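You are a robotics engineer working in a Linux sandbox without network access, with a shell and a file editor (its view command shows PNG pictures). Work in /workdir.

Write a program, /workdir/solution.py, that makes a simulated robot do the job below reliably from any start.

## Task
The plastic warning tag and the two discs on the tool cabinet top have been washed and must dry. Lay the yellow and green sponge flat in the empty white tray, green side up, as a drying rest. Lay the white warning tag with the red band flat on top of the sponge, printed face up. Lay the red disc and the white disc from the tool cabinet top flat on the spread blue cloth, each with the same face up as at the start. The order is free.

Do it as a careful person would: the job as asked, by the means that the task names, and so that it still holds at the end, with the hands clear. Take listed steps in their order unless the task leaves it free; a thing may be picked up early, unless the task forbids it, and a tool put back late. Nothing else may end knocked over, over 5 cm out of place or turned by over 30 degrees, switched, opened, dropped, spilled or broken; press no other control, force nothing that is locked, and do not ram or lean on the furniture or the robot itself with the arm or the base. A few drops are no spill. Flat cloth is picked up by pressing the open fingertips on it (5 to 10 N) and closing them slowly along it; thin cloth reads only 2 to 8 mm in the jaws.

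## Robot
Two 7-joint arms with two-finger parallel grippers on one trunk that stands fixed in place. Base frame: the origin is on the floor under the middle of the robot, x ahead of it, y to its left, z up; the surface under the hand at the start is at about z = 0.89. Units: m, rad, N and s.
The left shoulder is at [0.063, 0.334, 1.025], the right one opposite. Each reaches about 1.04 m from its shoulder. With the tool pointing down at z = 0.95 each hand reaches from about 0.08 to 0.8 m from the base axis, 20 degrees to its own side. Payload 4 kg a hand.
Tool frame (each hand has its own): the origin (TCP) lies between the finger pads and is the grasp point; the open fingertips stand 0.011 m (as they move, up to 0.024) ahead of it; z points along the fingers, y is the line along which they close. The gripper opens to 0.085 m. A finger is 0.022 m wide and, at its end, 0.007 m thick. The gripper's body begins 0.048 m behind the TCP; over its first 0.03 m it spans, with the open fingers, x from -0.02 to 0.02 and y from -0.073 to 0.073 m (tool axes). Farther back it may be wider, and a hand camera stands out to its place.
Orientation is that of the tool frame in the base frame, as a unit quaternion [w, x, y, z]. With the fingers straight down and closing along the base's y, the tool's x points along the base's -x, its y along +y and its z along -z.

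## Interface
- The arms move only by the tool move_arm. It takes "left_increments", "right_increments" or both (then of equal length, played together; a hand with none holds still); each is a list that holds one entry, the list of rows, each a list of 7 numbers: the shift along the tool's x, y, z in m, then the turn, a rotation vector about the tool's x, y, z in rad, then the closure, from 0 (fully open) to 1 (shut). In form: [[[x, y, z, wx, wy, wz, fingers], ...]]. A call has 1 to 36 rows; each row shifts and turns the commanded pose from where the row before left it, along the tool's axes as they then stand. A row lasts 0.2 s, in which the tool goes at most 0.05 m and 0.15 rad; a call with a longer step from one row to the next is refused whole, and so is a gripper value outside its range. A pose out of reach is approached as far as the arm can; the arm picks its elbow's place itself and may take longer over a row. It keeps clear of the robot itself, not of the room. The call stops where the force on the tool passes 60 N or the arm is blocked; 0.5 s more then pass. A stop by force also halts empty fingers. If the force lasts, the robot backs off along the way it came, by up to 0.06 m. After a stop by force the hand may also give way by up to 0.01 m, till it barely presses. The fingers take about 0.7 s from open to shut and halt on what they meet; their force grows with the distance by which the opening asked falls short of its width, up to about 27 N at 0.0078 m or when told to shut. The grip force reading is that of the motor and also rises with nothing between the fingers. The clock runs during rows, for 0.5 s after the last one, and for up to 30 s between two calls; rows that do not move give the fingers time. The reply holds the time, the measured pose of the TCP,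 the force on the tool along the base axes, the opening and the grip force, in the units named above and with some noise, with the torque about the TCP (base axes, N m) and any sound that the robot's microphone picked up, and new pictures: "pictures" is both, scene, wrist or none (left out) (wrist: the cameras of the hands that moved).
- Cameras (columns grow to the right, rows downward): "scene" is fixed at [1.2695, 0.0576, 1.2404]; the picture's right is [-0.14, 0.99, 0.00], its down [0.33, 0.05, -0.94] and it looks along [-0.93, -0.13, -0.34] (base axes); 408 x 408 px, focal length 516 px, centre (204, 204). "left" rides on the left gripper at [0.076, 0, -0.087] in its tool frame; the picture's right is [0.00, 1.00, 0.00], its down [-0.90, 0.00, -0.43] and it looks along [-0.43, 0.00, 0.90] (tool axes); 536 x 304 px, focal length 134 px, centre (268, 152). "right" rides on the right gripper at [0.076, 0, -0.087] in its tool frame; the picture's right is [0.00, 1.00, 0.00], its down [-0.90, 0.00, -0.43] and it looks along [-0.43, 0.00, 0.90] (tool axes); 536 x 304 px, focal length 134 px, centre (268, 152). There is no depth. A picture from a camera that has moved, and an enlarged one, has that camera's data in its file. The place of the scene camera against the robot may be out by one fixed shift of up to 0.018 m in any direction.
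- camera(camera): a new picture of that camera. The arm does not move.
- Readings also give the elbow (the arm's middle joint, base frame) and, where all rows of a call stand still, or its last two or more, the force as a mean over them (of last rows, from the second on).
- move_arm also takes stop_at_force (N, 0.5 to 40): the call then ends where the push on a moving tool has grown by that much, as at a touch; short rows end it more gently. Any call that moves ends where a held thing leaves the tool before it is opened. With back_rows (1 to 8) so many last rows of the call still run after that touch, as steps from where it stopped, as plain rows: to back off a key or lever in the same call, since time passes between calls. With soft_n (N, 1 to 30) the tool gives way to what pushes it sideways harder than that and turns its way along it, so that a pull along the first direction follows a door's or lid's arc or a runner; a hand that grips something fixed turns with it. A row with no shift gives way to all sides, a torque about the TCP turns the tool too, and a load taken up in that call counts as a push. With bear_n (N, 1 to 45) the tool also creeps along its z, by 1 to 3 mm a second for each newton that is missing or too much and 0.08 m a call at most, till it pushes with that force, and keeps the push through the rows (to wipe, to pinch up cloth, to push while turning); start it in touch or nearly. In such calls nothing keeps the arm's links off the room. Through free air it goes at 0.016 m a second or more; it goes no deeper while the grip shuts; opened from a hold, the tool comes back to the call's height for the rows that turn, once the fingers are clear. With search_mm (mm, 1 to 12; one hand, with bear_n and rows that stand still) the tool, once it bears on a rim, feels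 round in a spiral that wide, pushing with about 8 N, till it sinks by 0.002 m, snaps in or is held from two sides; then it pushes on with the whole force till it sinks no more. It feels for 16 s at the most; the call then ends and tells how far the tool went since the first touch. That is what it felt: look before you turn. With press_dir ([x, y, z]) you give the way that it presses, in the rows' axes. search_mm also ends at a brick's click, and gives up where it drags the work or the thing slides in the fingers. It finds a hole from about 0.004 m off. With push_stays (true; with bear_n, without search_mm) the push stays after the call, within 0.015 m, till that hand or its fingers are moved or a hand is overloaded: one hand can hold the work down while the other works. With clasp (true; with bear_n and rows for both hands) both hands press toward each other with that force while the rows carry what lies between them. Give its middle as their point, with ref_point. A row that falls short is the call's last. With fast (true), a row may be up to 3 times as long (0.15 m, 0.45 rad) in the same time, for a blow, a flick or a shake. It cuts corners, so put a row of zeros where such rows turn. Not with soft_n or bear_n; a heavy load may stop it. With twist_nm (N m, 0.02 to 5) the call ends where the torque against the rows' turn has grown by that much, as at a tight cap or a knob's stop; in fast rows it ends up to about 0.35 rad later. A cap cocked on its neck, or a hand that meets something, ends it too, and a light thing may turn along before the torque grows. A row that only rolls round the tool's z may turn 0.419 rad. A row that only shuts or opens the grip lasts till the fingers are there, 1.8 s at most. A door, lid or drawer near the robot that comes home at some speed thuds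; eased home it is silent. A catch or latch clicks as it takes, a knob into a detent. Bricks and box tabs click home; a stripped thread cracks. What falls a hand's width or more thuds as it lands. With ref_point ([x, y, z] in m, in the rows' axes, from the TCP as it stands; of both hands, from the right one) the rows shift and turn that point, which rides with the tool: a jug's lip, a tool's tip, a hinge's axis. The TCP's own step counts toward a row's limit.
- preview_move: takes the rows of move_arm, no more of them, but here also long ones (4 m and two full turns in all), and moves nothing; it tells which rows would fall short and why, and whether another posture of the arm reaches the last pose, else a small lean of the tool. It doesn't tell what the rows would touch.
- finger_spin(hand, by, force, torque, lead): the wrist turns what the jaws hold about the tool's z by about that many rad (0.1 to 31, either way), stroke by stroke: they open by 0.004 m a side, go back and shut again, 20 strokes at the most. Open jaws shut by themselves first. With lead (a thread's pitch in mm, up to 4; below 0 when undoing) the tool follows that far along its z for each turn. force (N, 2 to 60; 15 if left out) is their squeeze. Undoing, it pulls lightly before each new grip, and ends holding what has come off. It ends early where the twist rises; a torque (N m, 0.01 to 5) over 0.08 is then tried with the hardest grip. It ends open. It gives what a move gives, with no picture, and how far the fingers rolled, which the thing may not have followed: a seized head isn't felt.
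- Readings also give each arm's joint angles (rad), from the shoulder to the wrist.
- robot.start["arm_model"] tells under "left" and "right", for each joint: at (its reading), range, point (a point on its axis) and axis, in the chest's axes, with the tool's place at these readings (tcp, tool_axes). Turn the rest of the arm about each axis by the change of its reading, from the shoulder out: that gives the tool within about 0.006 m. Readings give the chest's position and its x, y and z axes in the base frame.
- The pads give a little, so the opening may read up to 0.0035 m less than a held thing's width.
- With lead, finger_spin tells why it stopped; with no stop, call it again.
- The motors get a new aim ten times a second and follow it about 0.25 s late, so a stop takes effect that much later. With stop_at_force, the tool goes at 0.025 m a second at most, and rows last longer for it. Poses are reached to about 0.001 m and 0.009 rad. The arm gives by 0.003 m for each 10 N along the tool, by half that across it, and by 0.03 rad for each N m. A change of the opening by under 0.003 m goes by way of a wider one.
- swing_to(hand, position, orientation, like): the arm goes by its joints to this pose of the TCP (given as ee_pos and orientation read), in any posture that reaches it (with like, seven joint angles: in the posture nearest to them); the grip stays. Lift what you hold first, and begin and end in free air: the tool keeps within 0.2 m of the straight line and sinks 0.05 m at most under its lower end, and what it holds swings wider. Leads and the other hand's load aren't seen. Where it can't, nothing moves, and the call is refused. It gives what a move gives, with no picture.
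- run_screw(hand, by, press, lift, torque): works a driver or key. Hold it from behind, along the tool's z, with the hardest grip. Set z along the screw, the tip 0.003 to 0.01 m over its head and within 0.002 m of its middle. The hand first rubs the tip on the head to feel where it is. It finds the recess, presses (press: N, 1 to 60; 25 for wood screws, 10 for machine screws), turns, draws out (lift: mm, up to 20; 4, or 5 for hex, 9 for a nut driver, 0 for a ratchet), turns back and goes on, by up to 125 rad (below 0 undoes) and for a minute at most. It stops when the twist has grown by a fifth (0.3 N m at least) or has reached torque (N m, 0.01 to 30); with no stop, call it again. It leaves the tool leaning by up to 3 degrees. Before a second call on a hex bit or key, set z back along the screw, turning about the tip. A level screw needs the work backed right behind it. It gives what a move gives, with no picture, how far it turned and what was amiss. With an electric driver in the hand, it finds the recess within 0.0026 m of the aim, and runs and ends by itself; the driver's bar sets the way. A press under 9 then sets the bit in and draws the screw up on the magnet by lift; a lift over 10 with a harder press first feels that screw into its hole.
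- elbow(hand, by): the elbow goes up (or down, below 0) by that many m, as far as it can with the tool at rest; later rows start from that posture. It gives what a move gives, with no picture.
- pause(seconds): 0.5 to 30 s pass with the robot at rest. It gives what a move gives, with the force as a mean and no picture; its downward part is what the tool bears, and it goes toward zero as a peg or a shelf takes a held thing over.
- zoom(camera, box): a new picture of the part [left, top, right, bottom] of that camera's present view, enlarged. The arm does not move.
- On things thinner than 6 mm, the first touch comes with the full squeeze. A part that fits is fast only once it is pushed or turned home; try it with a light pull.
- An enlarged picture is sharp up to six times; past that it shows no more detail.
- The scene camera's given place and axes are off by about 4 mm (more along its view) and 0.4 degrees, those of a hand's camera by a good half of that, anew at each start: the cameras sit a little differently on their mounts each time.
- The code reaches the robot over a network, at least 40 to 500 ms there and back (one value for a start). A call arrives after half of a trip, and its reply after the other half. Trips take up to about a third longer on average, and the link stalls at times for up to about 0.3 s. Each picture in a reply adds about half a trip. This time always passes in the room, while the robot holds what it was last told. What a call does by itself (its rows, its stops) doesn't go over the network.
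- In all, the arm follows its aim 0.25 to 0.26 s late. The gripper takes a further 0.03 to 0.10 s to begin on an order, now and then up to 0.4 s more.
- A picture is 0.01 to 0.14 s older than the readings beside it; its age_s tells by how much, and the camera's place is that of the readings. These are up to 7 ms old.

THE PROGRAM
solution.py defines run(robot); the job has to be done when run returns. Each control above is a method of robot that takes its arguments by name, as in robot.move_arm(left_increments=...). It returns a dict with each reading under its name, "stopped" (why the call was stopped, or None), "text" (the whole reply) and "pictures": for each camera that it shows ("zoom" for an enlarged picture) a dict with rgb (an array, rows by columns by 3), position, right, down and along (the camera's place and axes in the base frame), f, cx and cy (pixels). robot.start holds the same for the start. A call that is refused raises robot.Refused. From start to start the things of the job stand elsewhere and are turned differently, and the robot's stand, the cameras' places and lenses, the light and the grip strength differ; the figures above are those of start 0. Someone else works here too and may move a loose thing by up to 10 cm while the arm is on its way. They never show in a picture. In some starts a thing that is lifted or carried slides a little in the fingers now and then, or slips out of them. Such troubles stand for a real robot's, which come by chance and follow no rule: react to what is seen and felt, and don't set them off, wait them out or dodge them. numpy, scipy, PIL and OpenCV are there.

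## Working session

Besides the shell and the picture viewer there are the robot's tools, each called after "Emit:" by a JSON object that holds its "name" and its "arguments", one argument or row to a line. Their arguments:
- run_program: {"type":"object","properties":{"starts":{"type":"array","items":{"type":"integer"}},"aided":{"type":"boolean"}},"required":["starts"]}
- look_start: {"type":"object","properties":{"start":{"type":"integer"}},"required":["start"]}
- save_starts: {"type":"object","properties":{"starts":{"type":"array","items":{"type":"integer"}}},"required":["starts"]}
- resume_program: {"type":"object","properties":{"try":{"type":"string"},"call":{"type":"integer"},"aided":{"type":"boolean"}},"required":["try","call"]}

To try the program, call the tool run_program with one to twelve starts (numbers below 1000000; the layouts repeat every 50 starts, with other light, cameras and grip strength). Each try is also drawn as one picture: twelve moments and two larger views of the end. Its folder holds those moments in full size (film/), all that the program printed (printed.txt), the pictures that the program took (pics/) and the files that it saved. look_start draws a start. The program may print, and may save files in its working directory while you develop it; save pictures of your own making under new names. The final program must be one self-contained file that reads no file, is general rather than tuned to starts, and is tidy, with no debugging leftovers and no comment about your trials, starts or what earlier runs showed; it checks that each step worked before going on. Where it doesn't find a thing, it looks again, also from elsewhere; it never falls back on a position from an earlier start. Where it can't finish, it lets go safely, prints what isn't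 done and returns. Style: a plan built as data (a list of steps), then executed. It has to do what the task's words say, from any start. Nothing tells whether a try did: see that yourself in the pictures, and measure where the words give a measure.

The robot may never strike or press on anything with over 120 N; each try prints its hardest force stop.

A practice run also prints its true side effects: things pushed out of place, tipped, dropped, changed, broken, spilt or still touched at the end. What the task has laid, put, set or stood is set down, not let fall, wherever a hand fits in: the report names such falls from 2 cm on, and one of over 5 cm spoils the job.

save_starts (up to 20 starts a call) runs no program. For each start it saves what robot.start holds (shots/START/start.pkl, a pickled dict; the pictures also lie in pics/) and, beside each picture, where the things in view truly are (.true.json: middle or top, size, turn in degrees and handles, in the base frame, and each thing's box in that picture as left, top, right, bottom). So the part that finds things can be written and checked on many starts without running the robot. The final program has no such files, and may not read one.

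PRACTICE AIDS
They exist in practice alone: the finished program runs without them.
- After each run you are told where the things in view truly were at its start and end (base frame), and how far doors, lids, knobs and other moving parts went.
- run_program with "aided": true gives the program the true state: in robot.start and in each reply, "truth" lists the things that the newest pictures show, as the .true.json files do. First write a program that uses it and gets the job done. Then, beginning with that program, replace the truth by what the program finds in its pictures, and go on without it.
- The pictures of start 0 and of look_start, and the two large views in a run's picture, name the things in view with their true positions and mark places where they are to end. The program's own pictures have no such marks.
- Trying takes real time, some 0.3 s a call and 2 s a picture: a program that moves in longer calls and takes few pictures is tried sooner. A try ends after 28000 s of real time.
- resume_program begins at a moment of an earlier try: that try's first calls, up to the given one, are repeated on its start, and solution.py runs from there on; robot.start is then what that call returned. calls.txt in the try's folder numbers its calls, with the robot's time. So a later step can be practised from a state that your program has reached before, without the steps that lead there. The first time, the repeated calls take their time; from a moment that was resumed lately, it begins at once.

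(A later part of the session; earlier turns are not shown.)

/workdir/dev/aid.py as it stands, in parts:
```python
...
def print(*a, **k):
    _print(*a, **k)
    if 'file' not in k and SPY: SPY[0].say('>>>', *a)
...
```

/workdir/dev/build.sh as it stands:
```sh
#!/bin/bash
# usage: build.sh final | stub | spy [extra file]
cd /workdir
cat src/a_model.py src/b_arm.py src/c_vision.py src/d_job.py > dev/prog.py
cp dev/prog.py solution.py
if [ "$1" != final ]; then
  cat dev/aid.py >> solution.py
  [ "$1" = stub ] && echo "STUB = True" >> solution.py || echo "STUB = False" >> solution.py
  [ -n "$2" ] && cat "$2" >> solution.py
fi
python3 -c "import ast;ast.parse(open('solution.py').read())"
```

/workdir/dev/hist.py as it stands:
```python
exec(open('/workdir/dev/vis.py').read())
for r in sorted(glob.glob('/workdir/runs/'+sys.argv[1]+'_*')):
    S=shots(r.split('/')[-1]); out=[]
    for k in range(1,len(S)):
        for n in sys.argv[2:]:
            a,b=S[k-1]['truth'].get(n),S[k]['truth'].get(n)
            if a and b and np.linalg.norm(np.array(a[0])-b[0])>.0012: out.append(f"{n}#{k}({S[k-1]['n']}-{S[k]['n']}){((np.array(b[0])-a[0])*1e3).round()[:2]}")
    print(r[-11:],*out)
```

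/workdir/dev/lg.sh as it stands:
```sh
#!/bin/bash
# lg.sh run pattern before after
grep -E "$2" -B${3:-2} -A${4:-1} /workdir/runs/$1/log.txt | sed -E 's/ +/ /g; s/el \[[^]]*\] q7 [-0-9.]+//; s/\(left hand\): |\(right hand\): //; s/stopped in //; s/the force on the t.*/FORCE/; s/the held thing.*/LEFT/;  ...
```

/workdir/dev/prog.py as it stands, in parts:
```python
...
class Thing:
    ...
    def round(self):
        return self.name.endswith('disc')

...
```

View /workdir/runs/015_start4/film.png

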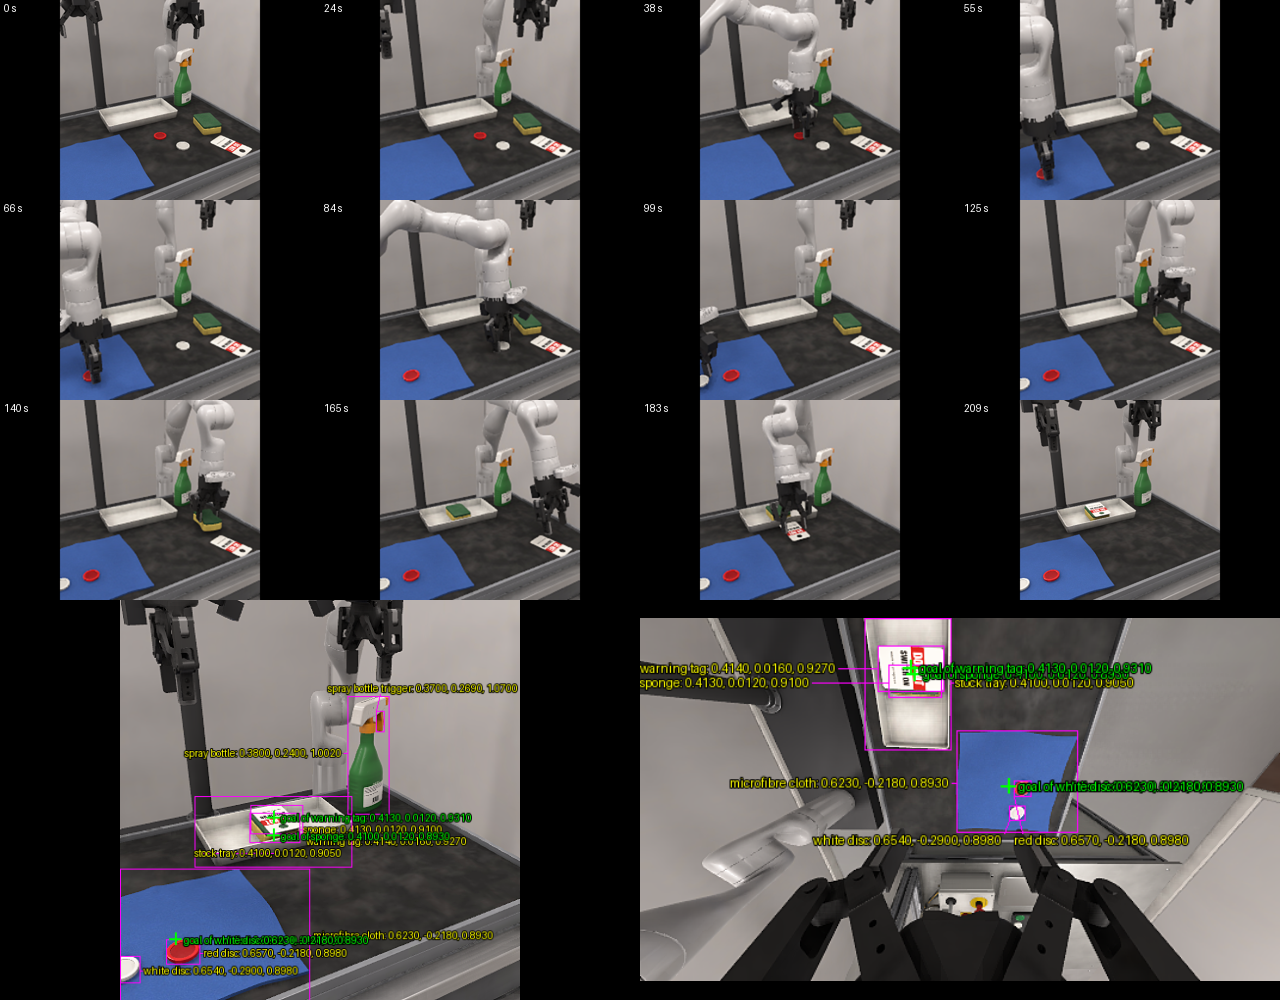

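```bash
cd /workdir && sed -n 98,106p runs/015_start4/calls.txt | cut -c1-200; cp solution.py dev/spy_keep.py; cat > solution.py <<'EOF'
import numpy as np
from scipy.spatial.transform import Rotation
def run(robot):
    def show(tag, rep):
        t = robot.camera(camera='scene').get('truth') or []
        d = {x['name']: np.round(x['centre'], 4).tolist() for x in t if x['name'] in ('stock tray', 'sponge', 'warning tag')}
        print(tag, np.round(rep['left_ee_pos'], 4), rep['left_force'], rep['left_opening'], d)
    rep = robot.start
    R = Rotation.from_quat(np.roll(rep['left_orientation'], -1)).as_matrix()
    shut = 1 - 0.054 / 0.0853
    def dz(z, g=shut, n=1):
        return robot.move_arm(left_increments=[[[*(R.T @ [0, 0, z / n]).tolist(), 0, 0, 0, g]] * n])
    show('start', rep)
    for i in range(4):
        show('down', dz(-0.002, n=2))
    show('up', dz(0.0015, n=2))
    for w in (0.060, 0.064, 0.068, 0.072, 0.078):
        show('open', dz(0, 1 - w / 0.0853))
EOF
```

```text
98 192.1 s move_arm
99 193.0 s move_arm
100 195.6 s move_arm
101 196.8 s move_arm
102 198.5 s move_arm
103 200.0 s move_arm
104 200.2 s camera
105 204.1 s move_arm
106 207.9 s move_arm
```

Emit:
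{"name": "resume_program", "arguments": {
  "try": "015_start4",
  "call": 99,
  "aided": true
}}

```text
start 4: the program ran to its end; ended at 206 s after 21 calls; force stops 0; side effects: none; picture: runs/016_start4/film.png
truly, at the start (base frame, m): sponge middle [0.594, 0.192, 0.906]; white stock tray top [0.411, 0.019, 0.893], turned 88.0 degrees; warning tag middle [0.718, 0.186, 0.891], turned -74.0 degrees; red disc middle [0.568, 0.025, 0.892], turned 100.0 degrees; microfibre cloth middle [0.623, -0.218, 0.893]; white disc middle [0.651, 0.058, 0.892], turned 121.0 degrees; spray bottle trigger middle [0.37, 0.269, 1.07], turned to -0.0 degrees (shut 0.0, open 20.0); spray bottle middle [0.38, 0.24, 1.002], turned -70.0 degrees; stock tray middle [0.411, 0.019, 0.905], turned 88.0 degrees
truly, at the end (base frame, m): sponge middle [0.412, 0.002, 0.91]; white stock tray top [0.408, 0.002, 0.893], turned 88.0 degrees; warning tag middle [0.415, 0.017, 0.927], turned -92.0 degrees; red disc middle [0.657, -0.218, 0.898], turned 99.0 degrees; microfibre cloth middle [0.624, -0.218, 0.893]; white disc middle [0.654, -0.29, 0.898], turned 123.0 degrees; stock tray middle [0.408, 0.002, 0.905], turned 88.0 degrees; spray bottle middle [0.38, 0.24, 1.002], turned -70.0 degrees; spray bottle trigger middle [0.37, 0.269, 1.07], turned to -0.0 degrees (shut 0.0, open 20.0); top tool cabinet drawer middle [0.653, -0.03, 0.776], slid to 0.0 (shut 0.0, open 0.415); second tool cabinet drawer middle [0.653, -0.03, 0.64], slid to 0.0 (shut 0.0, open 0.415)
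truly, parts that move: spray bottle trigger turns from 0 (shut) to 20 (open) degrees: -0 at the start, -0 to -0 on the way, -0 at the end; top tool cabinet drawer slides from 0 (shut) to 415 (open) mm: 0 at the start, 0 to 0 on the way, 0 at the end; second tool cabinet drawer slides from 0 (shut) to 415 (open) mm: 0 at the start, 0 to 0 on the way, 0 at the end; emergency stop button slides from 0 (shut) to 8 (open) mm: 0 at the start, 0 to 0 on the way, 0 at the end; count zero button slides from 0 (shut) to 4 (open) mm: -0 at the start, -0 to -0 on the way, -0 at the end; main switch turns from 0 (shut) to 90 (open) degrees: 90 at the start, 90 to 90 on the way, 90 at the end
start [0.4163 0.017  0.9519] [0.5, -0.1, 0.3] 0.0596 {'sponge': [0.414, 0.018, 0.91], 'warning tag': [0.415, 0.017, 0.931], 'stock tray': [0.411, 0.019, 0.905]}
down [0.4165 0.0167 0.9511] [0.1, -0.9, -0.6] 0.0596 {'sponge': [0.414, 0.018, 0.91], 'warning tag': [0.415, 0.017, 0.93], 'stock tray': [0.411, 0.019, 0.905]}
down [0.4166 0.0168 0.9489] [0.8, 0.9, 0.7] 0.0596 {'sponge': [0.414, 0.018, 0.91], 'warning tag': [0.415, 0.017, 0.928], 'stock tray': [0.411, 0.019, 0.905]}
down [0.4168 0.017  0.9475] [0.5, 0.4, 1.6] 0.0596 {'sponge': [0.414, 0.017, 0.91], 'warning tag': [0.415, 0.017, 0.926], 'stock tray': [0.41, 0.017, 0.905]}
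down [0.4166 0.0171 0.9464] [0.3, 0.5, 3.9] 0.0596 {'sponge': [0.413, 0.011, 0.91], 'warning tag': [0.415, 0.017, 0.926], 'stock tray': [0.409, 0.01, 0.905]}
up [0.4165 0.0173 0.9468] [0.1, 0.2, 1.4] 0.0596 {'sponge': [0.412, 0.003, 0.91], 'warning tag': [0.415, 0.017, 0.926], 'stock tray': [0.408, 0.003, 0.905]}
open [0.4166 0.0169 0.9466] [0.4, -0.7, 0.2] 0.06 {'sponge': [0.412, 0.002, 0.91], 'warning tag': [0.415, 0.017, 0.927], 'stock tray': [0.408, 0.002, 0.905]}
open [0.4167 0.0169 0.9467] [0.7, 0.0, -0.9] 0.0642 {'sponge': [0.412, 0.002, 0.91], 'warning tag': [0.415, 0.017, 0.927], 'stock tray': [0.408, 0.002, 0.905]}
open [0.4167 0.0169 0.9467] [0.9, -0.3, -0.3] 0.0681 {'sponge': [0.412, 0.002, 0.91], 'warning tag': [0.415, 0.017, 0.927], 'stock tray': [0.408, 0.002, 0.905]}
open [0.4167 0.0169 0.9467] [0.1, -0.2, -0.1] 0.0719 {'sponge': [0.412, 0.002, 0.91], 'warning tag': [0.415, 0.017, 0.927], 'stock tray': [0.408, 0.002, 0.905]}
open [0.4167 0.0169 0.9467] [0.3, -0.1, -0.4] 0.0779 {'sponge': [0.412, 0.002, 0.91], 'warning tag': [0.415, 0.017, 0.927], 'stock tray': [0.408, 0.002, 0.905]}
```

```bash
cd /workdir && dev/build.sh spy
```

```text
(no output)
```

Emit:
{"name": "run_program", "arguments": {
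  "starts": [24,25,26,27,30,31,33,34,35,36,37],
  "aided": true
}}

```text
start 24: the program ran to its end; ended at 194 s after 103 calls; force stops 0; side effects: none; picture: runs/017_start24/film.png
truly, at the start (base frame, m): sponge middle [0.554, 0.238, 0.906]; white stock tray top [0.46, -0.03, 0.893], turned 90.0 degrees; warning tag middle [0.702, 0.117, 0.891], turned 141.0 degrees; red disc middle [0.588, -0.026, 0.892], turned -57.0 degrees; microfibre cloth middle [0.674, -0.218, 0.893]; white disc middle [0.747, -0.024, 0.892], turned -48.0 degrees; spray bottle trigger middle [0.419, 0.269, 1.07], turned to -0.0 degrees (shut 0.0, open 20.0); spray bottle middle [0.43, 0.24, 1.002], turned -70.0 degrees; stock tray middle [0.46, -0.03, 0.905], turned 90.0 degrees
truly, at the end (base frame, m): sponge middle [0.46, -0.03, 0.91]; white stock tray top [0.461, -0.033, 0.893], turned 90.0 degrees; warning tag middle [0.458, -0.03, 0.927], turned 89.0 degrees; red disc middle [0.708, -0.216, 0.898], turned -58.0 degrees; microfibre cloth middle [0.674, -0.218, 0.893]; white disc middle [0.71, -0.15, 0.898], turned -50.0 degrees; spray bottle middle [0.43, 0.24, 1.002], turned -70.0 degrees; stock tray middle [0.461, -0.033, 0.905], turned 90.0 degrees
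truly, parts that move: spray bottle trigger turns from 0 (shut) to 20 (open) degrees: -0 at the start, -0 to -0 on the way, -0 at the end; top tool cabinet drawer slides from 0 (shut) to 415 (open) mm: 0 at the start, 0 to 0 on the way, 0 at the end
done: the red disc flat on the cloth
done: the white disc flat on the cloth
done: the sponge flat in the tray, green side up
done: the tag flat on the sponge, printed face up

start 25: the program ran to its end; ended at 209 s after 109 calls; force stops 0; side effects: none; picture: runs/017_start25/film.png
truly, at the start (base frame, m): sponge middle [0.531, 0.31, 0.906]; white stock tray top [0.4, 0.047, 0.893], turned -89.0 degrees; warning tag middle [0.669, 0.036, 0.891], turned 78.0 degrees; red disc middle [0.542, 0.118, 0.892], turned -116.0 degrees; microfibre cloth middle [0.623, -0.168, 0.893]; white disc middle [0.697, 0.126, 0.892], turned 125.0 degrees; spray bottle trigger middle [0.37, 0.319, 1.07], turned to -0.0 degrees (shut 0.0, open 20.0); spray bottle middle [0.38, 0.29, 1.002], turned -70.0 degrees; stock tray middle [0.4, 0.047, 0.905], turned -89.0 degrees; top tool cabinet drawer middle [0.653, 0.02, 0.776], slid to 0.0 (shut 0.0, open 0.415)
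truly, at the end (base frame, m): sponge middle [0.4, 0.046, 0.91]; white stock tray top [0.4, 0.047, 0.893], turned -89.0 degrees; warning tag middle [0.398, 0.046, 0.927], turned 91.0 degrees; red disc middle [0.659, -0.17, 0.898], turned -118.0 degrees; microfibre cloth middle [0.623, -0.169, 0.893]; white disc middle [0.66, -0.1, 0.898], turned 63.0 degrees; spray bottle trigger middle [0.37, 0.319, 1.07], turned to -0.0 degrees (shut 0.0, open 20.0); spray bottle middle [0.38, 0.29, 1.002], turned -70.0 degrees; stock tray middle [0.4, 0.047, 0.905], turned -89.0 degrees
truly, parts that move: spray bottle trigger turns from 0 (shut) to 20 (open) degrees: -0 at the start, -0 to -0 on the way, -0 at the end; top tool cabinet drawer slides from 0 (shut) to 415 (open) mm: 0 at the start, 0 to 0 on the way, 0 at the end; emergency stop button slides from 0 (shut) to 8 (open) mm: 0 at the start, 0 to 0 on the way, 0 at the end; main switch turns from 0 (shut) to 90 (open) degrees: 90 at the start, 90 to 90 on the way, 90 at the end; count zero button slides from 0 (shut) to 4 (open) mm: -0 at the start, -0 to -0 on the way, -0 at the end
done: the red disc flat on the cloth
done: the white disc flat on the cloth
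done: the sponge flat in the tray, green side up
done: the tag flat on the sponge, printed face up

start 26: the program ran to its end; ended at 228 s after 119 calls; force stops 0; side effects: none; picture: runs/017_start26/film.png
truly, at the start (base frame, m): sponge middle [0.672, 0.193, 0.906]; white stock tray top [0.386, -0.077, 0.893], turned 83.0 degrees; warning tag middle [0.579, 0.057, 0.891], turned 15.0 degrees; red disc middle [0.669, 0.068, 0.892], turned -113.0 degrees; microfibre cloth middle [0.623, -0.268, 0.893]; white disc middle [0.687, -0.035, 0.892], turned -157.0 degrees; spray bottle trigger middle [0.37, 0.219, 1.07], turned to -0.0 degrees (shut 0.0, open 20.0); spray bottle middle [0.38, 0.19, 1.002], turned -70.0 degrees; stock tray middle [0.386, -0.077, 0.905], turned 83.0 degrees
truly, at the end (base frame, m): sponge middle [0.386, -0.075, 0.91]; white stock tray top [0.386, -0.072, 0.893], turned 83.0 degrees; warning tag middle [0.387, -0.08, 0.927], turned 84.0 degrees; red disc middle [0.626, -0.268, 0.898], turned -116.0 degrees; microfibre cloth middle [0.624, -0.268, 0.893]; white disc middle [0.627, -0.202, 0.898], turned -159.0 degrees; spray bottle trigger middle [0.37, 0.219, 1.07], turned to -0.0 degrees (shut 0.0, open 20.0); spray bottle middle [0.38, 0.19, 1.002], turned -70.0 degrees; stock tray middle [0.386, -0.072, 0.905], turned 83.0 degrees; top tool cabinet drawer middle [0.653, -0.08, 0.776], slid to 0.0 (shut 0.0, open 0.415)
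truly, parts that move: spray bottle trigger turns from 0 (shut) to 20 (open) degrees: -0 at the start, -0 to -0 on the way, -0 at the end; top tool cabinet drawer slides from 0 (shut) to 415 (open) mm: 0 at the start, 0 to 0 on the way, 0 at the end
setback: the left hand stopped in row 14 (left hand): the held thing left the tool; the commanded pose is now the measured one
done: the red disc flat on the cloth
done: the white disc flat on the cloth
done: the sponge flat in the tray, green side up
done: the tag flat on the sponge, printed face up

start 27: the program ran to its end; ended at 246 s after 113 calls; force stops 0; side effects: none; picture: runs/017_start27/film.png
truly, at the start (base frame, m): sponge middle [0.571, 0.268, 0.906]; white stock tray top [0.41, -0.03, 0.893], turned 90.0 degrees; warning tag middle [0.71, 0.15, 0.891], turned -109.0 degrees; red disc middle [0.592, 0.018, 0.892], turned -35.0 degrees; microfibre cloth middle [0.624, -0.218, 0.893]; white disc middle [0.718, -0.026, 0.892], turned -167.0 degrees; spray bottle trigger middle [0.369, 0.269, 1.07], turned to -0.0 degrees (shut 0.0, open 20.0); spray bottle middle [0.38, 0.24, 1.002], turned -70.0 degrees; stock tray middle [0.41, -0.03, 0.905], turned 90.0 degrees; top tool cabinet drawer middle [0.653, -0.03, 0.776], slid to 0.0 (shut 0.0, open 0.415)
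truly, at the end (base frame, m): sponge middle [0.409, -0.028, 0.91]; white stock tray top [0.41, -0.03, 0.893], turned 90.0 degrees; warning tag middle [0.407, -0.028, 0.927], turned -90.0 degrees; red disc middle [0.629, -0.122, 0.898], turned -57.0 degrees; microfibre cloth middle [0.624, -0.218, 0.893]; white disc middle [0.658, -0.219, 0.898], turned -169.0 degrees; spray bottle trigger middle [0.369, 0.269, 1.07], turned to -0.0 degrees (shut 0.0, open 20.0); spray bottle middle [0.38, 0.24, 1.002], turned -70.0 degrees; stock tray middle [0.41, -0.03, 0.905], turned 90.0 degrees
truly, parts that move: spray bottle trigger turns from 0 (shut) to 20 (open) degrees: -0 at the start, -0 to -0 on the way, -0 at the end; top tool cabinet drawer slides from 0 (shut) to 415 (open) mm: 0 at the start, 0 to 0 on the way, 0 at the end
setback: the red disc is not where it was
setback: the right hand stopped in row 15 (right hand): the held thing left the tool; the commanded pose is now the measured one
done: the red disc flat on the cloth
done: the white disc flat on the cloth
done: the sponge flat in the tray, green side up
done: the tag flat on the sponge, printed face up

start 30: the program ran to its end; ended at 225 s after 112 calls; force stops 0; side effects: none; picture: runs/017_start30/film.png
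truly, at the start (base frame, m): sponge middle [0.613, 0.262, 0.906]; white stock tray top [0.41, -0.03, 0.893], turned 90.0 degrees; warning tag middle [0.707, 0.138, 0.891], turned 130.0 degrees; red disc middle [0.556, -0.029, 0.892], turned -108.0 degrees; microfibre cloth middle [0.623, -0.218, 0.893]; white disc middle [0.687, 0.04, 0.892], turned -106.0 degrees; spray bottle trigger middle [0.37, 0.269, 1.07], turned to -0.0 degrees (shut 0.0, open 20.0); spray bottle middle [0.38, 0.24, 1.002], turned -70.0 degrees; stock tray middle [0.41, -0.03, 0.905], turned 90.0 degrees; top tool cabinet drawer middle [0.653, -0.03, 0.776], slid to 0.0 (shut 0.0, open 0.415)
truly, at the end (base frame, m): sponge middle [0.409, -0.035, 0.91]; white stock tray top [0.41, -0.032, 0.893], turned 90.0 degrees; warning tag middle [0.408, -0.034, 0.927], turned 90.0 degrees; red disc middle [0.652, -0.22, 0.898], turned -112.0 degrees; microfibre cloth middle [0.623, -0.218, 0.893]; white disc middle [0.665, -0.148, 0.898], turned -109.0 degrees; spray bottle middle [0.38, 0.24, 1.002], turned -70.0 degrees; stock tray middle [0.41, -0.032, 0.905], turned 90.0 degrees
truly, parts that move: spray bottle trigger turns from 0 (shut) to 20 (open) degrees: -0 at the start, -0 to -0 on the way, -0 at the end; top tool cabinet drawer slides from 0 (shut) to 415 (open) mm: 0 at the start, 0 to 0 on the way, 0 at the end; emergency stop button slides from 0 (shut) to 8 (open) mm: 0 at the start, 0 to 0 on the way, 0 at the end
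done: the red disc flat on the cloth
done: the white disc flat on the cloth
done: the sponge flat in the tray, green side up
done: the tag flat on the sponge, printed face up

start 31: the program ran to its end; ended at 173 s after 102 calls; force stops 0; side effects: none; picture: runs/017_start31/film.png
truly, at the start (base frame, m): sponge middle [0.711, 0.174, 0.906]; white stock tray top [0.41, -0.08, 0.893], turned 90.0 degrees; warning tag middle [0.538, 0.131, 0.891], turned -175.0 degrees; red disc middle [0.539, 0.026, 0.892], turned 54.0 degrees; microfibre cloth middle [0.624, -0.268, 0.893]; white disc middle [0.735, -0.042, 0.892], turned 4.0 degrees; spray bottle trigger middle [0.369, 0.219, 1.07], turned to -0.0 degrees (shut 0.0, open 20.0); spray bottle middle [0.38, 0.19, 1.002], turned -70.0 degrees; stock tray middle [0.41, -0.08, 0.905], turned 90.0 degrees
truly, at the end (base frame, m): sponge middle [0.41, -0.069, 0.91]; white stock tray top [0.41, -0.075, 0.893], turned 90.0 degrees; warning tag middle [0.409, -0.072, 0.927], turned -90.0 degrees; red disc middle [0.659, -0.274, 0.898], turned 52.0 degrees; microfibre cloth middle [0.624, -0.268, 0.893]; white disc middle [0.662, -0.202, 0.898], turned 3.0 degrees; spray bottle trigger middle [0.369, 0.219, 1.07], turned to -0.0 degrees (shut 0.0, open 20.0); spray bottle middle [0.38, 0.19, 1.002], turned -70.0 degrees; stock tray middle [0.41, -0.075, 0.905], turned 90.0 degrees; top tool cabinet drawer middle [0.653, -0.08, 0.776], slid to 0.0 (shut 0.0, open 0.415)
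truly, parts that move: spray bottle trigger turns from 0 (shut) to 20 (open) degrees: -0 at the start, -0 to -0 on the way, -0 at the end; top tool cabinet drawer slides from 0 (shut) to 415 (open) mm: 0 at the start, 0 to 0 on the way, 0 at the end
done: the red disc flat on the cloth
done: the white disc flat on the cloth
done: the sponge flat in the tray, green side up
done: the tag flat on the sponge, printed face up

start 33: the program ran to its end; ended at 206 s after 108 calls; force stops 0; side effects: none; picture: runs/017_start33/film.png
truly, at the start (base frame, m): sponge middle [0.527, 0.099, 0.906]; white stock tray top [0.401, -0.132, 0.893], turned -93.0 degrees; warning tag middle [0.695, 0.116, 0.891], turned 41.0 degrees; red disc middle [0.567, 0.016, 0.892], turned -162.0 degrees; microfibre cloth middle [0.623, -0.268, 0.893]; white disc middle [0.725, -0.101, 0.892], turned -109.0 degrees; spray bottle trigger middle [0.37, 0.219, 1.07], turned to -0.0 degrees (shut 0.0, open 20.0); spray bottle middle [0.38, 0.19, 1.002], turned -70.0 degrees; stock tray middle [0.401, -0.132, 0.905], turned -93.0 degrees; top tool cabinet drawer middle [0.653, -0.08, 0.776], slid to 0.0 (shut 0.0, open 0.415)
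truly, at the end (base frame, m): sponge middle [0.403, -0.13, 0.91]; white stock tray top [0.401, -0.13, 0.893], turned -93.0 degrees; warning tag middle [0.403, -0.132, 0.927], turned 86.0 degrees; red disc middle [0.661, -0.266, 0.898], turned -163.0 degrees; microfibre cloth middle [0.623, -0.268, 0.893]; white disc middle [0.662, -0.2, 0.898], turned -112.0 degrees; spray bottle trigger middle [0.37, 0.219, 1.07], turned to -0.0 degrees (shut 0.0, open 20.0); spray bottle middle [0.38, 0.19, 1.002], turned -70.0 degrees; stock tray middle [0.401, -0.13, 0.905], turned -93.0 degrees; top tool cabinet drawer middle [0.653, -0.08, 0.776], slid to 0.0 (shut 0.0, open 0.415)
truly, parts that move: spray bottle trigger turns from 0 (shut) to 20 (open) degrees: -0 at the start, -0 to -0 on the way, -0 at the end; top tool cabinet drawer slides from 0 (shut) to 415 (open) mm: 0 at the start, 0 to 0 on the way, 0 at the end; second tool cabinet drawer slides from 0 (shut) to 415 (open) mm: 0 at the start, 0 to 0 on the way, 0 at the end; third tool cabinet drawer slides from 0 (shut) to 415 (open) mm: 0 at the start, 0 to 0 on the way, 0 at the end
done: the red disc flat on the cloth
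done: the white disc flat on the cloth
done: the sponge flat in the tray, green side up
done: the tag flat on the sponge, printed face up

start 34: the program ran to its end; ended at 226 s after 121 calls; force stops 0; side effects: none; picture: runs/017_start34/film.png
truly, at the start (base frame, m): sponge middle [0.547, 0.231, 0.906]; white stock tray top [0.41, -0.03, 0.893], turned 90.0 degrees; warning tag middle [0.566, 0.095, 0.891], turned -33.0 degrees; red disc middle [0.539, -0.03, 0.892], turned -150.0 degrees; microfibre cloth middle [0.624, -0.218, 0.893]; white disc middle [0.654, 0.084, 0.892], turned 123.0 degrees; spray bottle trigger middle [0.369, 0.269, 1.07], turned to -0.0 degrees (shut 0.0, open 20.0); spray bottle middle [0.38, 0.24, 1.002], turned -70.0 degrees; stock tray middle [0.41, -0.03, 0.905], turned 90.0 degrees
truly, at the end (base frame, m): sponge middle [0.413, -0.027, 0.91]; white stock tray top [0.41, -0.031, 0.893], turned 90.0 degrees; warning tag middle [0.415, -0.031, 0.927], turned -90.0 degrees; red disc middle [0.658, -0.221, 0.898], turned -152.0 degrees; microfibre cloth middle [0.624, -0.218, 0.893]; white disc middle [0.66, -0.149, 0.898], turned 124.0 degrees; spray bottle trigger middle [0.369, 0.269, 1.07], turned to -0.0 degrees (shut 0.0, open 20.0); spray bottle middle [0.38, 0.24, 1.002], turned -70.0 degrees; stock tray middle [0.41, -0.031, 0.905], turned 90.0 degrees
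truly, parts that move: spray bottle trigger turns from 0 (shut) to 20 (open) degrees: -0 at the start, -0 to -0 on the way, -0 at the end; top tool cabinet drawer slides from 0 (shut) to 415 (open) mm: 0 at the start, 0 to 0 on the way, 0 at the end
setback: the red disc was not lifted
done: the red disc flat on the cloth
done: the white disc flat on the cloth
done: the sponge flat in the tray, green side up
done: the tag flat on the sponge, printed face up

start 35: the program ran to its end; ended at 184 s after 107 calls; force stops 0; side effects: none; picture: runs/017_start35/film.png
truly, at the start (base frame, m): sponge middle [0.546, 0.206, 0.906]; white stock tray top [0.41, -0.03, 0.893], turned 90.0 degrees; warning tag middle [0.703, 0.176, 0.891], turned 168.0 degrees; red disc middle [0.596, -0.025, 0.892], turned -42.0 degrees; microfibre cloth middle [0.623, -0.218, 0.893]; white disc middle [0.703, 0.003, 0.892], turned -15.0 degrees; spray bottle trigger middle [0.37, 0.269, 1.07], turned to -0.0 degrees (shut 0.0, open 20.0); spray bottle middle [0.38, 0.24, 1.002], turned -70.0 degrees; stock tray middle [0.41, -0.03, 0.905], turned 90.0 degrees; top tool cabinet drawer middle [0.653, -0.03, 0.776], slid to 0.0 (shut 0.0, open 0.415)
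truly, at the end (base frame, m): sponge middle [0.411, -0.031, 0.91]; white stock tray top [0.41, -0.034, 0.893], turned 90.0 degrees; warning tag middle [0.411, -0.029, 0.927], turned -91.0 degrees; red disc middle [0.658, -0.217, 0.898], turned -44.0 degrees; microfibre cloth middle [0.624, -0.219, 0.893]; white disc middle [0.66, -0.15, 0.898], turned 13.0 degrees; spray bottle trigger middle [0.37, 0.269, 1.07], turned to -0.0 degrees (shut 0.0, open 20.0); spray bottle middle [0.38, 0.24, 1.002], turned -70.0 degrees; stock tray middle [0.41, -0.034, 0.905], turned 90.0 degrees
truly, parts that move: spray bottle trigger turns from 0 (shut) to 20 (open) degrees: -0 at the start, -0 to -0 on the way, -0 at the end; top tool cabinet drawer slides from 0 (shut) to 415 (open) mm: 0 at the start, 0 to 0 on the way, 0 at the end; second tool cabinet drawer slides from 0 (shut) to 415 (open) mm: 0 at the start, 0 to 0 on the way, 0 at the end; third tool cabinet drawer slides from 0 (shut) to 415 (open) mm: 0 at the start, 0 to 0 on the way, 0 at the end
done: the red disc flat on the cloth
done: the white disc flat on the cloth
done: the sponge flat in the tray, green side up
done: the tag flat on the sponge, printed face up

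start 36: the program ran to its end; ended at 212 s after 118 calls; force stops 0; side effects: none; picture: runs/017_start36/film.png
truly, at the start (base frame, m): sponge middle [0.504, 0.196, 0.906]; white stock tray top [0.41, -0.08, 0.893], turned 90.0 degrees; warning tag middle [0.669, 0.147, 0.891], turned -50.0 degrees; red disc middle [0.548, 0.007, 0.892], turned -58.0 degrees; microfibre cloth middle [0.624, -0.268, 0.893]; white disc middle [0.719, -0.069, 0.892], turned 54.0 degrees; spray bottle trigger middle [0.369, 0.219, 1.07], turned to -0.0 degrees (shut 0.0, open 20.0); spray bottle middle [0.38, 0.19, 1.002], turned -70.0 degrees; stock tray middle [0.41, -0.08, 0.905], turned 90.0 degrees
truly, at the end (base frame, m): sponge middle [0.409, -0.064, 0.91]; white stock tray top [0.41, -0.078, 0.893], turned 90.0 degrees; warning tag middle [0.409, -0.065, 0.927], turned -89.0 degrees; red disc middle [0.661, -0.266, 0.898], turned -59.0 degrees; microfibre cloth middle [0.624, -0.268, 0.893]; white disc middle [0.665, -0.199, 0.898], turned 50.0 degrees; spray bottle trigger middle [0.369, 0.219, 1.07], turned to -0.0 degrees (shut 0.0, open 20.0); spray bottle middle [0.38, 0.19, 1.002], turned -70.0 degrees; stock tray middle [0.41, -0.078, 0.905], turned 90.0 degrees; top tool cabinet drawer middle [0.653, -0.08, 0.776], slid to 0.0 (shut 0.0, open 0.415)
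truly, parts that move: spray bottle trigger turns from 0 (shut) to 20 (open) degrees: -0 at the start, -0 to -0 on the way, -0 at the end; top tool cabinet drawer slides from 0 (shut) to 415 (open) mm: 0 at the start, 0 to 0 on the way, 0 at the end
setback: the white disc is not where it was
done: the red disc flat on the cloth
done: the white disc flat on the cloth
done: the sponge flat in the tray, green side up
done: the tag flat on the sponge, printed face up

start 37: the program ran to its end; ended at 297 s after 149 calls; force stops 0; side effects: none; picture: runs/017_start37/film.png
truly, at the start (base frame, m): sponge middle [0.568, 0.132, 0.906]; white stock tray top [0.455, -0.159, 0.893], turned 91.0 degrees; warning tag middle [0.727, -0.099, 0.891], turned 91.0 degrees; red disc middle [0.601, 0.015, 0.892], turned 37.0 degrees; microfibre cloth middle [0.674, -0.268, 0.893]; white disc middle [0.687, 0.01, 0.892], turned -86.0 degrees; spray bottle trigger middle [0.419, 0.219, 1.07], turned to -0.0 degrees (shut 0.0, open 20.0); spray bottle middle [0.43, 0.19, 1.002], turned -70.0 degrees; stock tray middle [0.455, -0.159, 0.905], turned 91.0 degrees
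truly, at the end (base frame, m): sponge middle [0.454, -0.158, 0.91]; white stock tray top [0.454, -0.157, 0.893], turned 90.0 degrees; warning tag middle [0.458, -0.159, 0.927], turned 90.0 degrees; red disc middle [0.715, -0.261, 0.898], turned 37.0 degrees; microfibre cloth middle [0.676, -0.259, 0.893]; white disc middle [0.712, -0.19, 0.898], turned -86.0 degrees; spray bottle middle [0.43, 0.19, 1.002], turned -70.0 degrees; stock tray middle [0.454, -0.157, 0.905], turned 90.0 degrees
truly, parts that move: spray bottle trigger turns from 0 (shut) to 20 (open) degrees: -0 at the start, -0 to -0 on the way, -0 at the end; top tool cabinet drawer slides from 0 (shut) to 415 (open) mm: 0 at the start, 0 to 0 on the way, 0 at the end
setback: the red disc was not lifted
setback: the fingers closed without the tag
done: the red disc flat on the cloth
done: the white disc flat on the cloth
done: the sponge flat in the tray, green side up
done: the tag flat on the sponge, printed face up
```

```bash
cd /workdir; python3 dev/replay.py '017_*' 2>&1 | tail -40; dev/lg.sh 017_start34 '>>> setback' 14 4 | cut -c1-200
```

```text
017_start24 22 10s
017_start25 23 13s #18Htag[-9 -4  0]-0t0/0
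017_start26 24 10s #1bot[ 6 -8  0]10t0/0 #20unseen-tag
017_start27 24 11s #19unseen-tag
017_start30 24 12s #4tra[-2 -9  0]-0t0/0
017_start31 22 10s #1bot[ 6 -4  0]10t0/0 #13unseen-spo #17unseen-tag
017_start33 23 12s #1bot[ 6 -6  0]10t0/0
017_start34 25 22s #15red[  5 -10  -1]-0t0/0 #15whi[ 5 -7 -1]-0t0/0 #15unseen-spo #16unseen-spo #20unseen-tag #21whi[ 4 -7 -1]-0t0/0
017_start35 23 13s #18unseen-tag
017_start36 26 17s #1bot[10 -4  0]10t0/0 #16unseen-spo #17unseen-spo #21unseen-tag
017_start37 31 26s
 9 travel<survey l n=24 [0.54 0.221 1.189 4.715 0.003] e [0 1 -1 3 3] F [-0.7 -0.1 -0.6] w 0.0851 g 0.1  
 10 travel<survey r n=24 [0.54 -0.22 1.19 1.565 0.001] e [0 0 0 -6 1] F [-0.3 -0.3 -1.2] w 0.0852 g 0.0  
 12 look#1 x4 3.6s bot[4 -4 0]-5 cab[0.541 -0.028 0.89 ]90 clo[0 -1 0]0 red[0 -2 0]-0 spo[0 2 0]-0 tag[0 -1 0]-1 tra[0 -1 0]0 whi[1 -2 0]-0
 13 travel<park l n= 9 [0.33 0.379 1.19 3.77 0.001] e [0 -1 0 0 1] F [0.5 0.5 -0.6] w 0.0851 g 0.1  
 14 travel<approach r n=10 [0.538 -0.033 0.969 2.09 -0. ] e [0 0 0 -4 0] F [0.4 0.7 0.4] w 0.0599 g 0.0  
 15 look#2 x1 0.2s red[1 -1 0]-0 tra[3 -1 0]0 whi[1 -2 0]-0
 16 approach r n=12 [0.54 -0.031 0.925 2.097 -0.001] e [0 0 1 4 -1] F [0.1 -0.1 1. ] w 0.0607 g 0.1  
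 17 look#3 x1 0.2s red[1 -1 0]-0 whi[0 -3 0]-0
 18 pick r n= 1 [0.54 -0.032 0.925 2.096 0.003] e [0 0 0 3 3] F [0.8 -0.2 0.5] w 0.0607 g 0.0  
 19 feel_down<pick r n=23 [0.541 -0.03 0.909 2.096 0.003] e [1 1 7 3 3] F [-0.2 -1. 0.9] w 0.0607 g 0.3  row 18 FORCE
 20 pick r n= 2 [0.541 -0.03 0.909 2.096 0.001] e [1 1 1 3 1] F [-0.6 -0.2 3. ] w 0.0607 g 1.1  
 21 pick<<module> r n= 3 [0.54 -0.031 0.913 2.096 0.001] e [0 0 1 3 1] F [1.2 -0.3 3.8] w 0.0399 g 36.1  
 22 pick r n= 3 [0.54 -0.031 0.913 2.096 0.002] e [0 0 1 3 2] F [0. 0.2 3.6] w 0.0399 g 36.5  
 23 pick r n= 4 [0.54 -0.031 0.926 2.096 0.001] e [0 0 0 3 1] F [0.3 0.5 -0.3] w 0.0399 g 0.8  
>>> setback: the red disc was not lifted
 24 let_go<recover r n= 3 [0.54 -0.031 0.926 2.096 -0.002] e [0 0 0 0 -3] F [-0.1 -0.3 0. ] w 0.054 g 0.0  
 25 let_go<recover r n= 4 [0.541 -0.031 0.99 2.096 -0.002] e [1 -1 0 0 -3] F [-0.3 -0.8 0. ] w 0.054 g 0.0  
 26 travel<survey l n=17 [0.499 0.15 1.189 1.572 0.001] e [-1 0 -1 1 1] F [0.3 -0.2 -0.3] w 0.0851 g 0.1  
 27 travel<survey r n=20 [0.501 -0.15 1.189 4.714 0.001] e [1 0 -1 1 1] F [0.1 0.3 -0.2] w 0.0854 g 0.0  
```

```bash
cd /workdir && dev/lg.sh 017_start37 '>>> setback' 16 5 | cut -c1-200; python3 dev/hist.py 017 cloth 'red disc' tag | grep start37
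```

```text
 6 travel<survey r n=13 [0.5 -0.15 1.19 4.712 0. ] e [0 0 0 0 0] F [-0.5 -0.5 -0.5] w 0.0852 g 0.0  
 8 look#0 x2 2.9s cab[0.589 -0.076 0.89 ]90 clo[0 1 0]0 red[-2 3 0]-0 spo[-1 4 0]0 tag[-1 3 0]1 tra[-1 3 0]-0 whi[-1 3 0]-0
 9 travel<survey l n=24 [0.54 0.219 1.19 4.715 0.003] e [0 -1 0 3 3] F [-0.8 0.3 -0.4] w 0.0854 g 0.0  
 10 travel<survey r n=24 [0.54 -0.219 1.19 1.574 -0. ] e [0 1 0 3 0] F [0.2 0.4 0.2] w 0.0852 g 0.0  
 12 look#1 x4 3.6s bot[6 -10 0]2 cab[0.589 -0.076 0.89 ]90 clo[0 1 0]0 red[-2 3 0]-0 spo[-1 4 0]0 tag[-1 3 0]1 tra[-1 3 0]-0 whi[-1 3 0]-0
 13 travel<park l n= 9 [0.328 0.381 1.194 3.797 0.005] e [-2 1 4 -4 5] F [0.2 -0.1 0.5] w 0.0854 g 0.0  
 14 travel<approach r n=11 [0.602 0.016 0.968 1.565 -0.003] e [3 -2 -1 -4 -3] F [-0.1 0.3 -0.4] w 0.0603 g 0.0  
 15 look#2 x1 0.3s red[3 0 0]-0 tag[3 -1 0]1 tra[3 -1 0]-0 whi[2 -1 0]-0
 16 approach r n=11 [0.601 0.015 0.925 1.565 -0.001] e [-2 0 1 -4 -1] F [0.2 -0.4 0.2] w 0.0603 g 0.1  
 17 look#3 x1 0.3s red[3 0 0]-0 tag[3 -1 0]1 whi[2 -1 0]-0
 18 pick r n= 1 [0.604 0.014 0.925 1.574 0.004] e [1 0 1 5 4] F [-0.2 0.9 -0.1] w 0.0603 g 0.1  
 19 feel_down<pick r n=23 [0.603 0.015 0.909 1.574 0.001] e [-1 1 7 5 1] F [1. -0.8 1.1] w 0.0603 g 0.3  row 20 FORCE
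 20 pick r n= 2 [0.604 0.016 0.909 1.574 0.003] e [1 1 1 5 3] F [1.1 -0.6 2.4] w 0.0603 g 0.5  
 21 pick<<module> r n= 3 [0.604 0.017 0.913 1.574 0.004] e [0 2 2 5 4] F [-1.7 0.1 4.7] w 0.0395 g 36.2  
 22 pick r n= 3 [0.604 0.017 0.913 1.574 0.004] e [0 2 2 5 4] F [-2.5 0.6 5. ] w 0.0395 g 36.8  
 23 pick r n= 4 [0.603 0.015 0.925 1.574 0.003] e [-1 0 -1 5 3] F [-0.7 0.3 0.3] w 0.0395 g 0.3  
>>> setback: the red disc was not lifted
 24 let_go<recover r n= 3 [0.604 0.015 0.926 1.574 -0.001] e [1 0 0 0 -4] F [-0.3 0.2 0.2] w 0.0544 g 0.0  
 25 let_go<recover r n= 4 [0.603 0.016 0.991 1.574 -0.001] e [0 1 1 0 -4] F [-0.2 0. -0.6] w 0.0544 g 0.1  
 26 travel<survey l n=17 [0.501 0.149 1.189 1.569 -0.001] e [1 -1 -1 -1 -1] F [0.3 -0.3 -0.2] w 0.0854 g 0.1  
 27 travel<survey r n=24 [0.5 -0.149 1.19 4.71 -0.001] e [0 1 0 -3 -1] F [0.3 0.2 0.8] w 0.0853 g 0.1  
 29 look#4 x2 1.7s cab[0.589 -0.076 0.89 ]90 clo[0 1 0]0 red[-2 3 0]-0 spo[-1 4 0]0 tag[3 -1 0]1 tra[3 -1 0]-0 whi[2 -1 0]-0
--
 91 put l n= 8 [0.46 -0.159 0.94 0.012 0.148] e [1 0 1 1 0] F [-0.4 -0.9 -0.2] w 0.0484 g 4.5  
 92 feel_down<put l n=15 [0.46 -0.159 0.929 0.012 0.148] e [1 0 5 1 0] F [0.3 -0.2 0.6] w 0.0484 g 5.4  row 14 FORCE
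 93 put l n= 2 [0.461 -0.159 0.93 0.012 0.148] e [2 0 0 1 0] F [0.3 0.9 1.8] w 0.0484 g 5.6  
 94 let_go<put l n= 3 [0.461 -0.159 0.931 0.01 0.144] e [3 1 0 -1 -4] F [-0.1 -0.2 -0.2] w 0.0715 g 0.0  
 95 let_go<put l n= 4 [0.461 -0.16 0.991 0.01 0.144] e [2 -1 1 -1 -4] F [0.1 0.2 -0.2] w 0.0715 g 0.2  
 96 look#18 x1 5.7s spo[4 2 -1]-0 tra[2 2 0]-0
 97 travel<park l n=28 [0.331 0.38 1.191 3.554 0.001] e [1 0 1 6 1] F [0.3 0.3 1.1] w 0.0715 g 0.1  
 98 travel<approach r n=17 [0.727 -0.095 0.964 3.167 -0.295] e [-2 1 -2 -2 2] F [0. -0.1 0.2] w 0.078 g 0.1  
 99 look#19 x1 0.3s clo[-1 2 0]-1 red[-2 0 -1]-0 tag[1 3 0]0 whi[1 1 -1]-0
100 approach r n=12 [0.733 -0.096 0.919 3.167 -0.295] e [2 0 1 1 2] F [-0.1 0.4 0.1] w 0.078 g 0.1  
101 look#20 x1 0.2s red[0 -1 -1]-0 tag[1 3 0]1 whi[1 1 -1]-0
102 pick r n= 1 [0.731 -0.097 0.919 3.167 -0.295] e [0 -1 0 -1 2] F [-0.4 -0.6 -1.3] w 0.078 g 0.0  
103 feel_down<pick r n=20 [0.731 -0.096 0.909 3.166 -0.295] e [1 0 10 -2 2] F [-0.9 0. 1.1] w 0.078 g 0.6  row 15 FORCE
104 pick r n= 2 [0.731 -0.096 0.909 3.166 -0.295] e [1 0 1 -2 2] F [0.6 -0.3 1.7] w 0.078 g 0.6  
105 pick<<module> r n= 3 [0.73 -0.098 0.914 3.167 -0.299] e [1 -1 2 -1 -2] F [0.9 -1.1 4.4] w 0.0543 g 1.1  
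106 pick r n= 3 [0.73 -0.098 0.914 3.168 -0.299] e [1 -1 2 0 -2] F [1. -0.4 4.7] w 0.0543 g 0.6  
>>> setback: the fingers closed without the tag
107 let_go<recover r n= 3 [0.73 -0.097 0.911 3.169 -0.301] e [0 1 -3 1 -2] F [0.1 0.2 0. ] w 0.078 g 0.0  
108 let_go<recover r n= 5 [0.73 -0.095 0.987 3.169 -0.301] e [0 3 -3 1 -2] F [-0.1 -0.5 0.3] w 0.078 g 0.1  
109 travel<survey l n=16 [0.498 0.148 1.19 1.568 -0. ] e [-2 -2 0 -3 0] F [0.6 -0.3 -0.1] w 0.0851 g 0.1  
110 travel<survey r n=13 [0.499 -0.15 1.189 4.718 0. ] e [-1 0 -1 6 0] F [-1. -0.4 1.2] w 0.0853 g 0.0  
112 look#21 x2 1.2s cab[0.589 -0.076 0.89 ]90 clo[-3 -7 0]-1 red[-2 -10 -1]-0 spo[4 2 -1]-0 tag[1 1 0]1 tra[2 2 0]-0 whi[0 -8 -1]-0
017_start37 red disc#4(17-29)[ 2. -2.] red disc#7(34-42)[ 104. -280.] red disc#8(42-50)[ 6. -3.] cloth#21(101-112)[2. 9.] red disc#21(101-112)[2. 9.] tag#21(101-112)[0. 2.] tag#23(115-121)[-29.  17.] tag#26(125-133)[-99. -74.] tag#28(134-137)[-142.   -6.] tag#29(137-145)[1. 1.]
```

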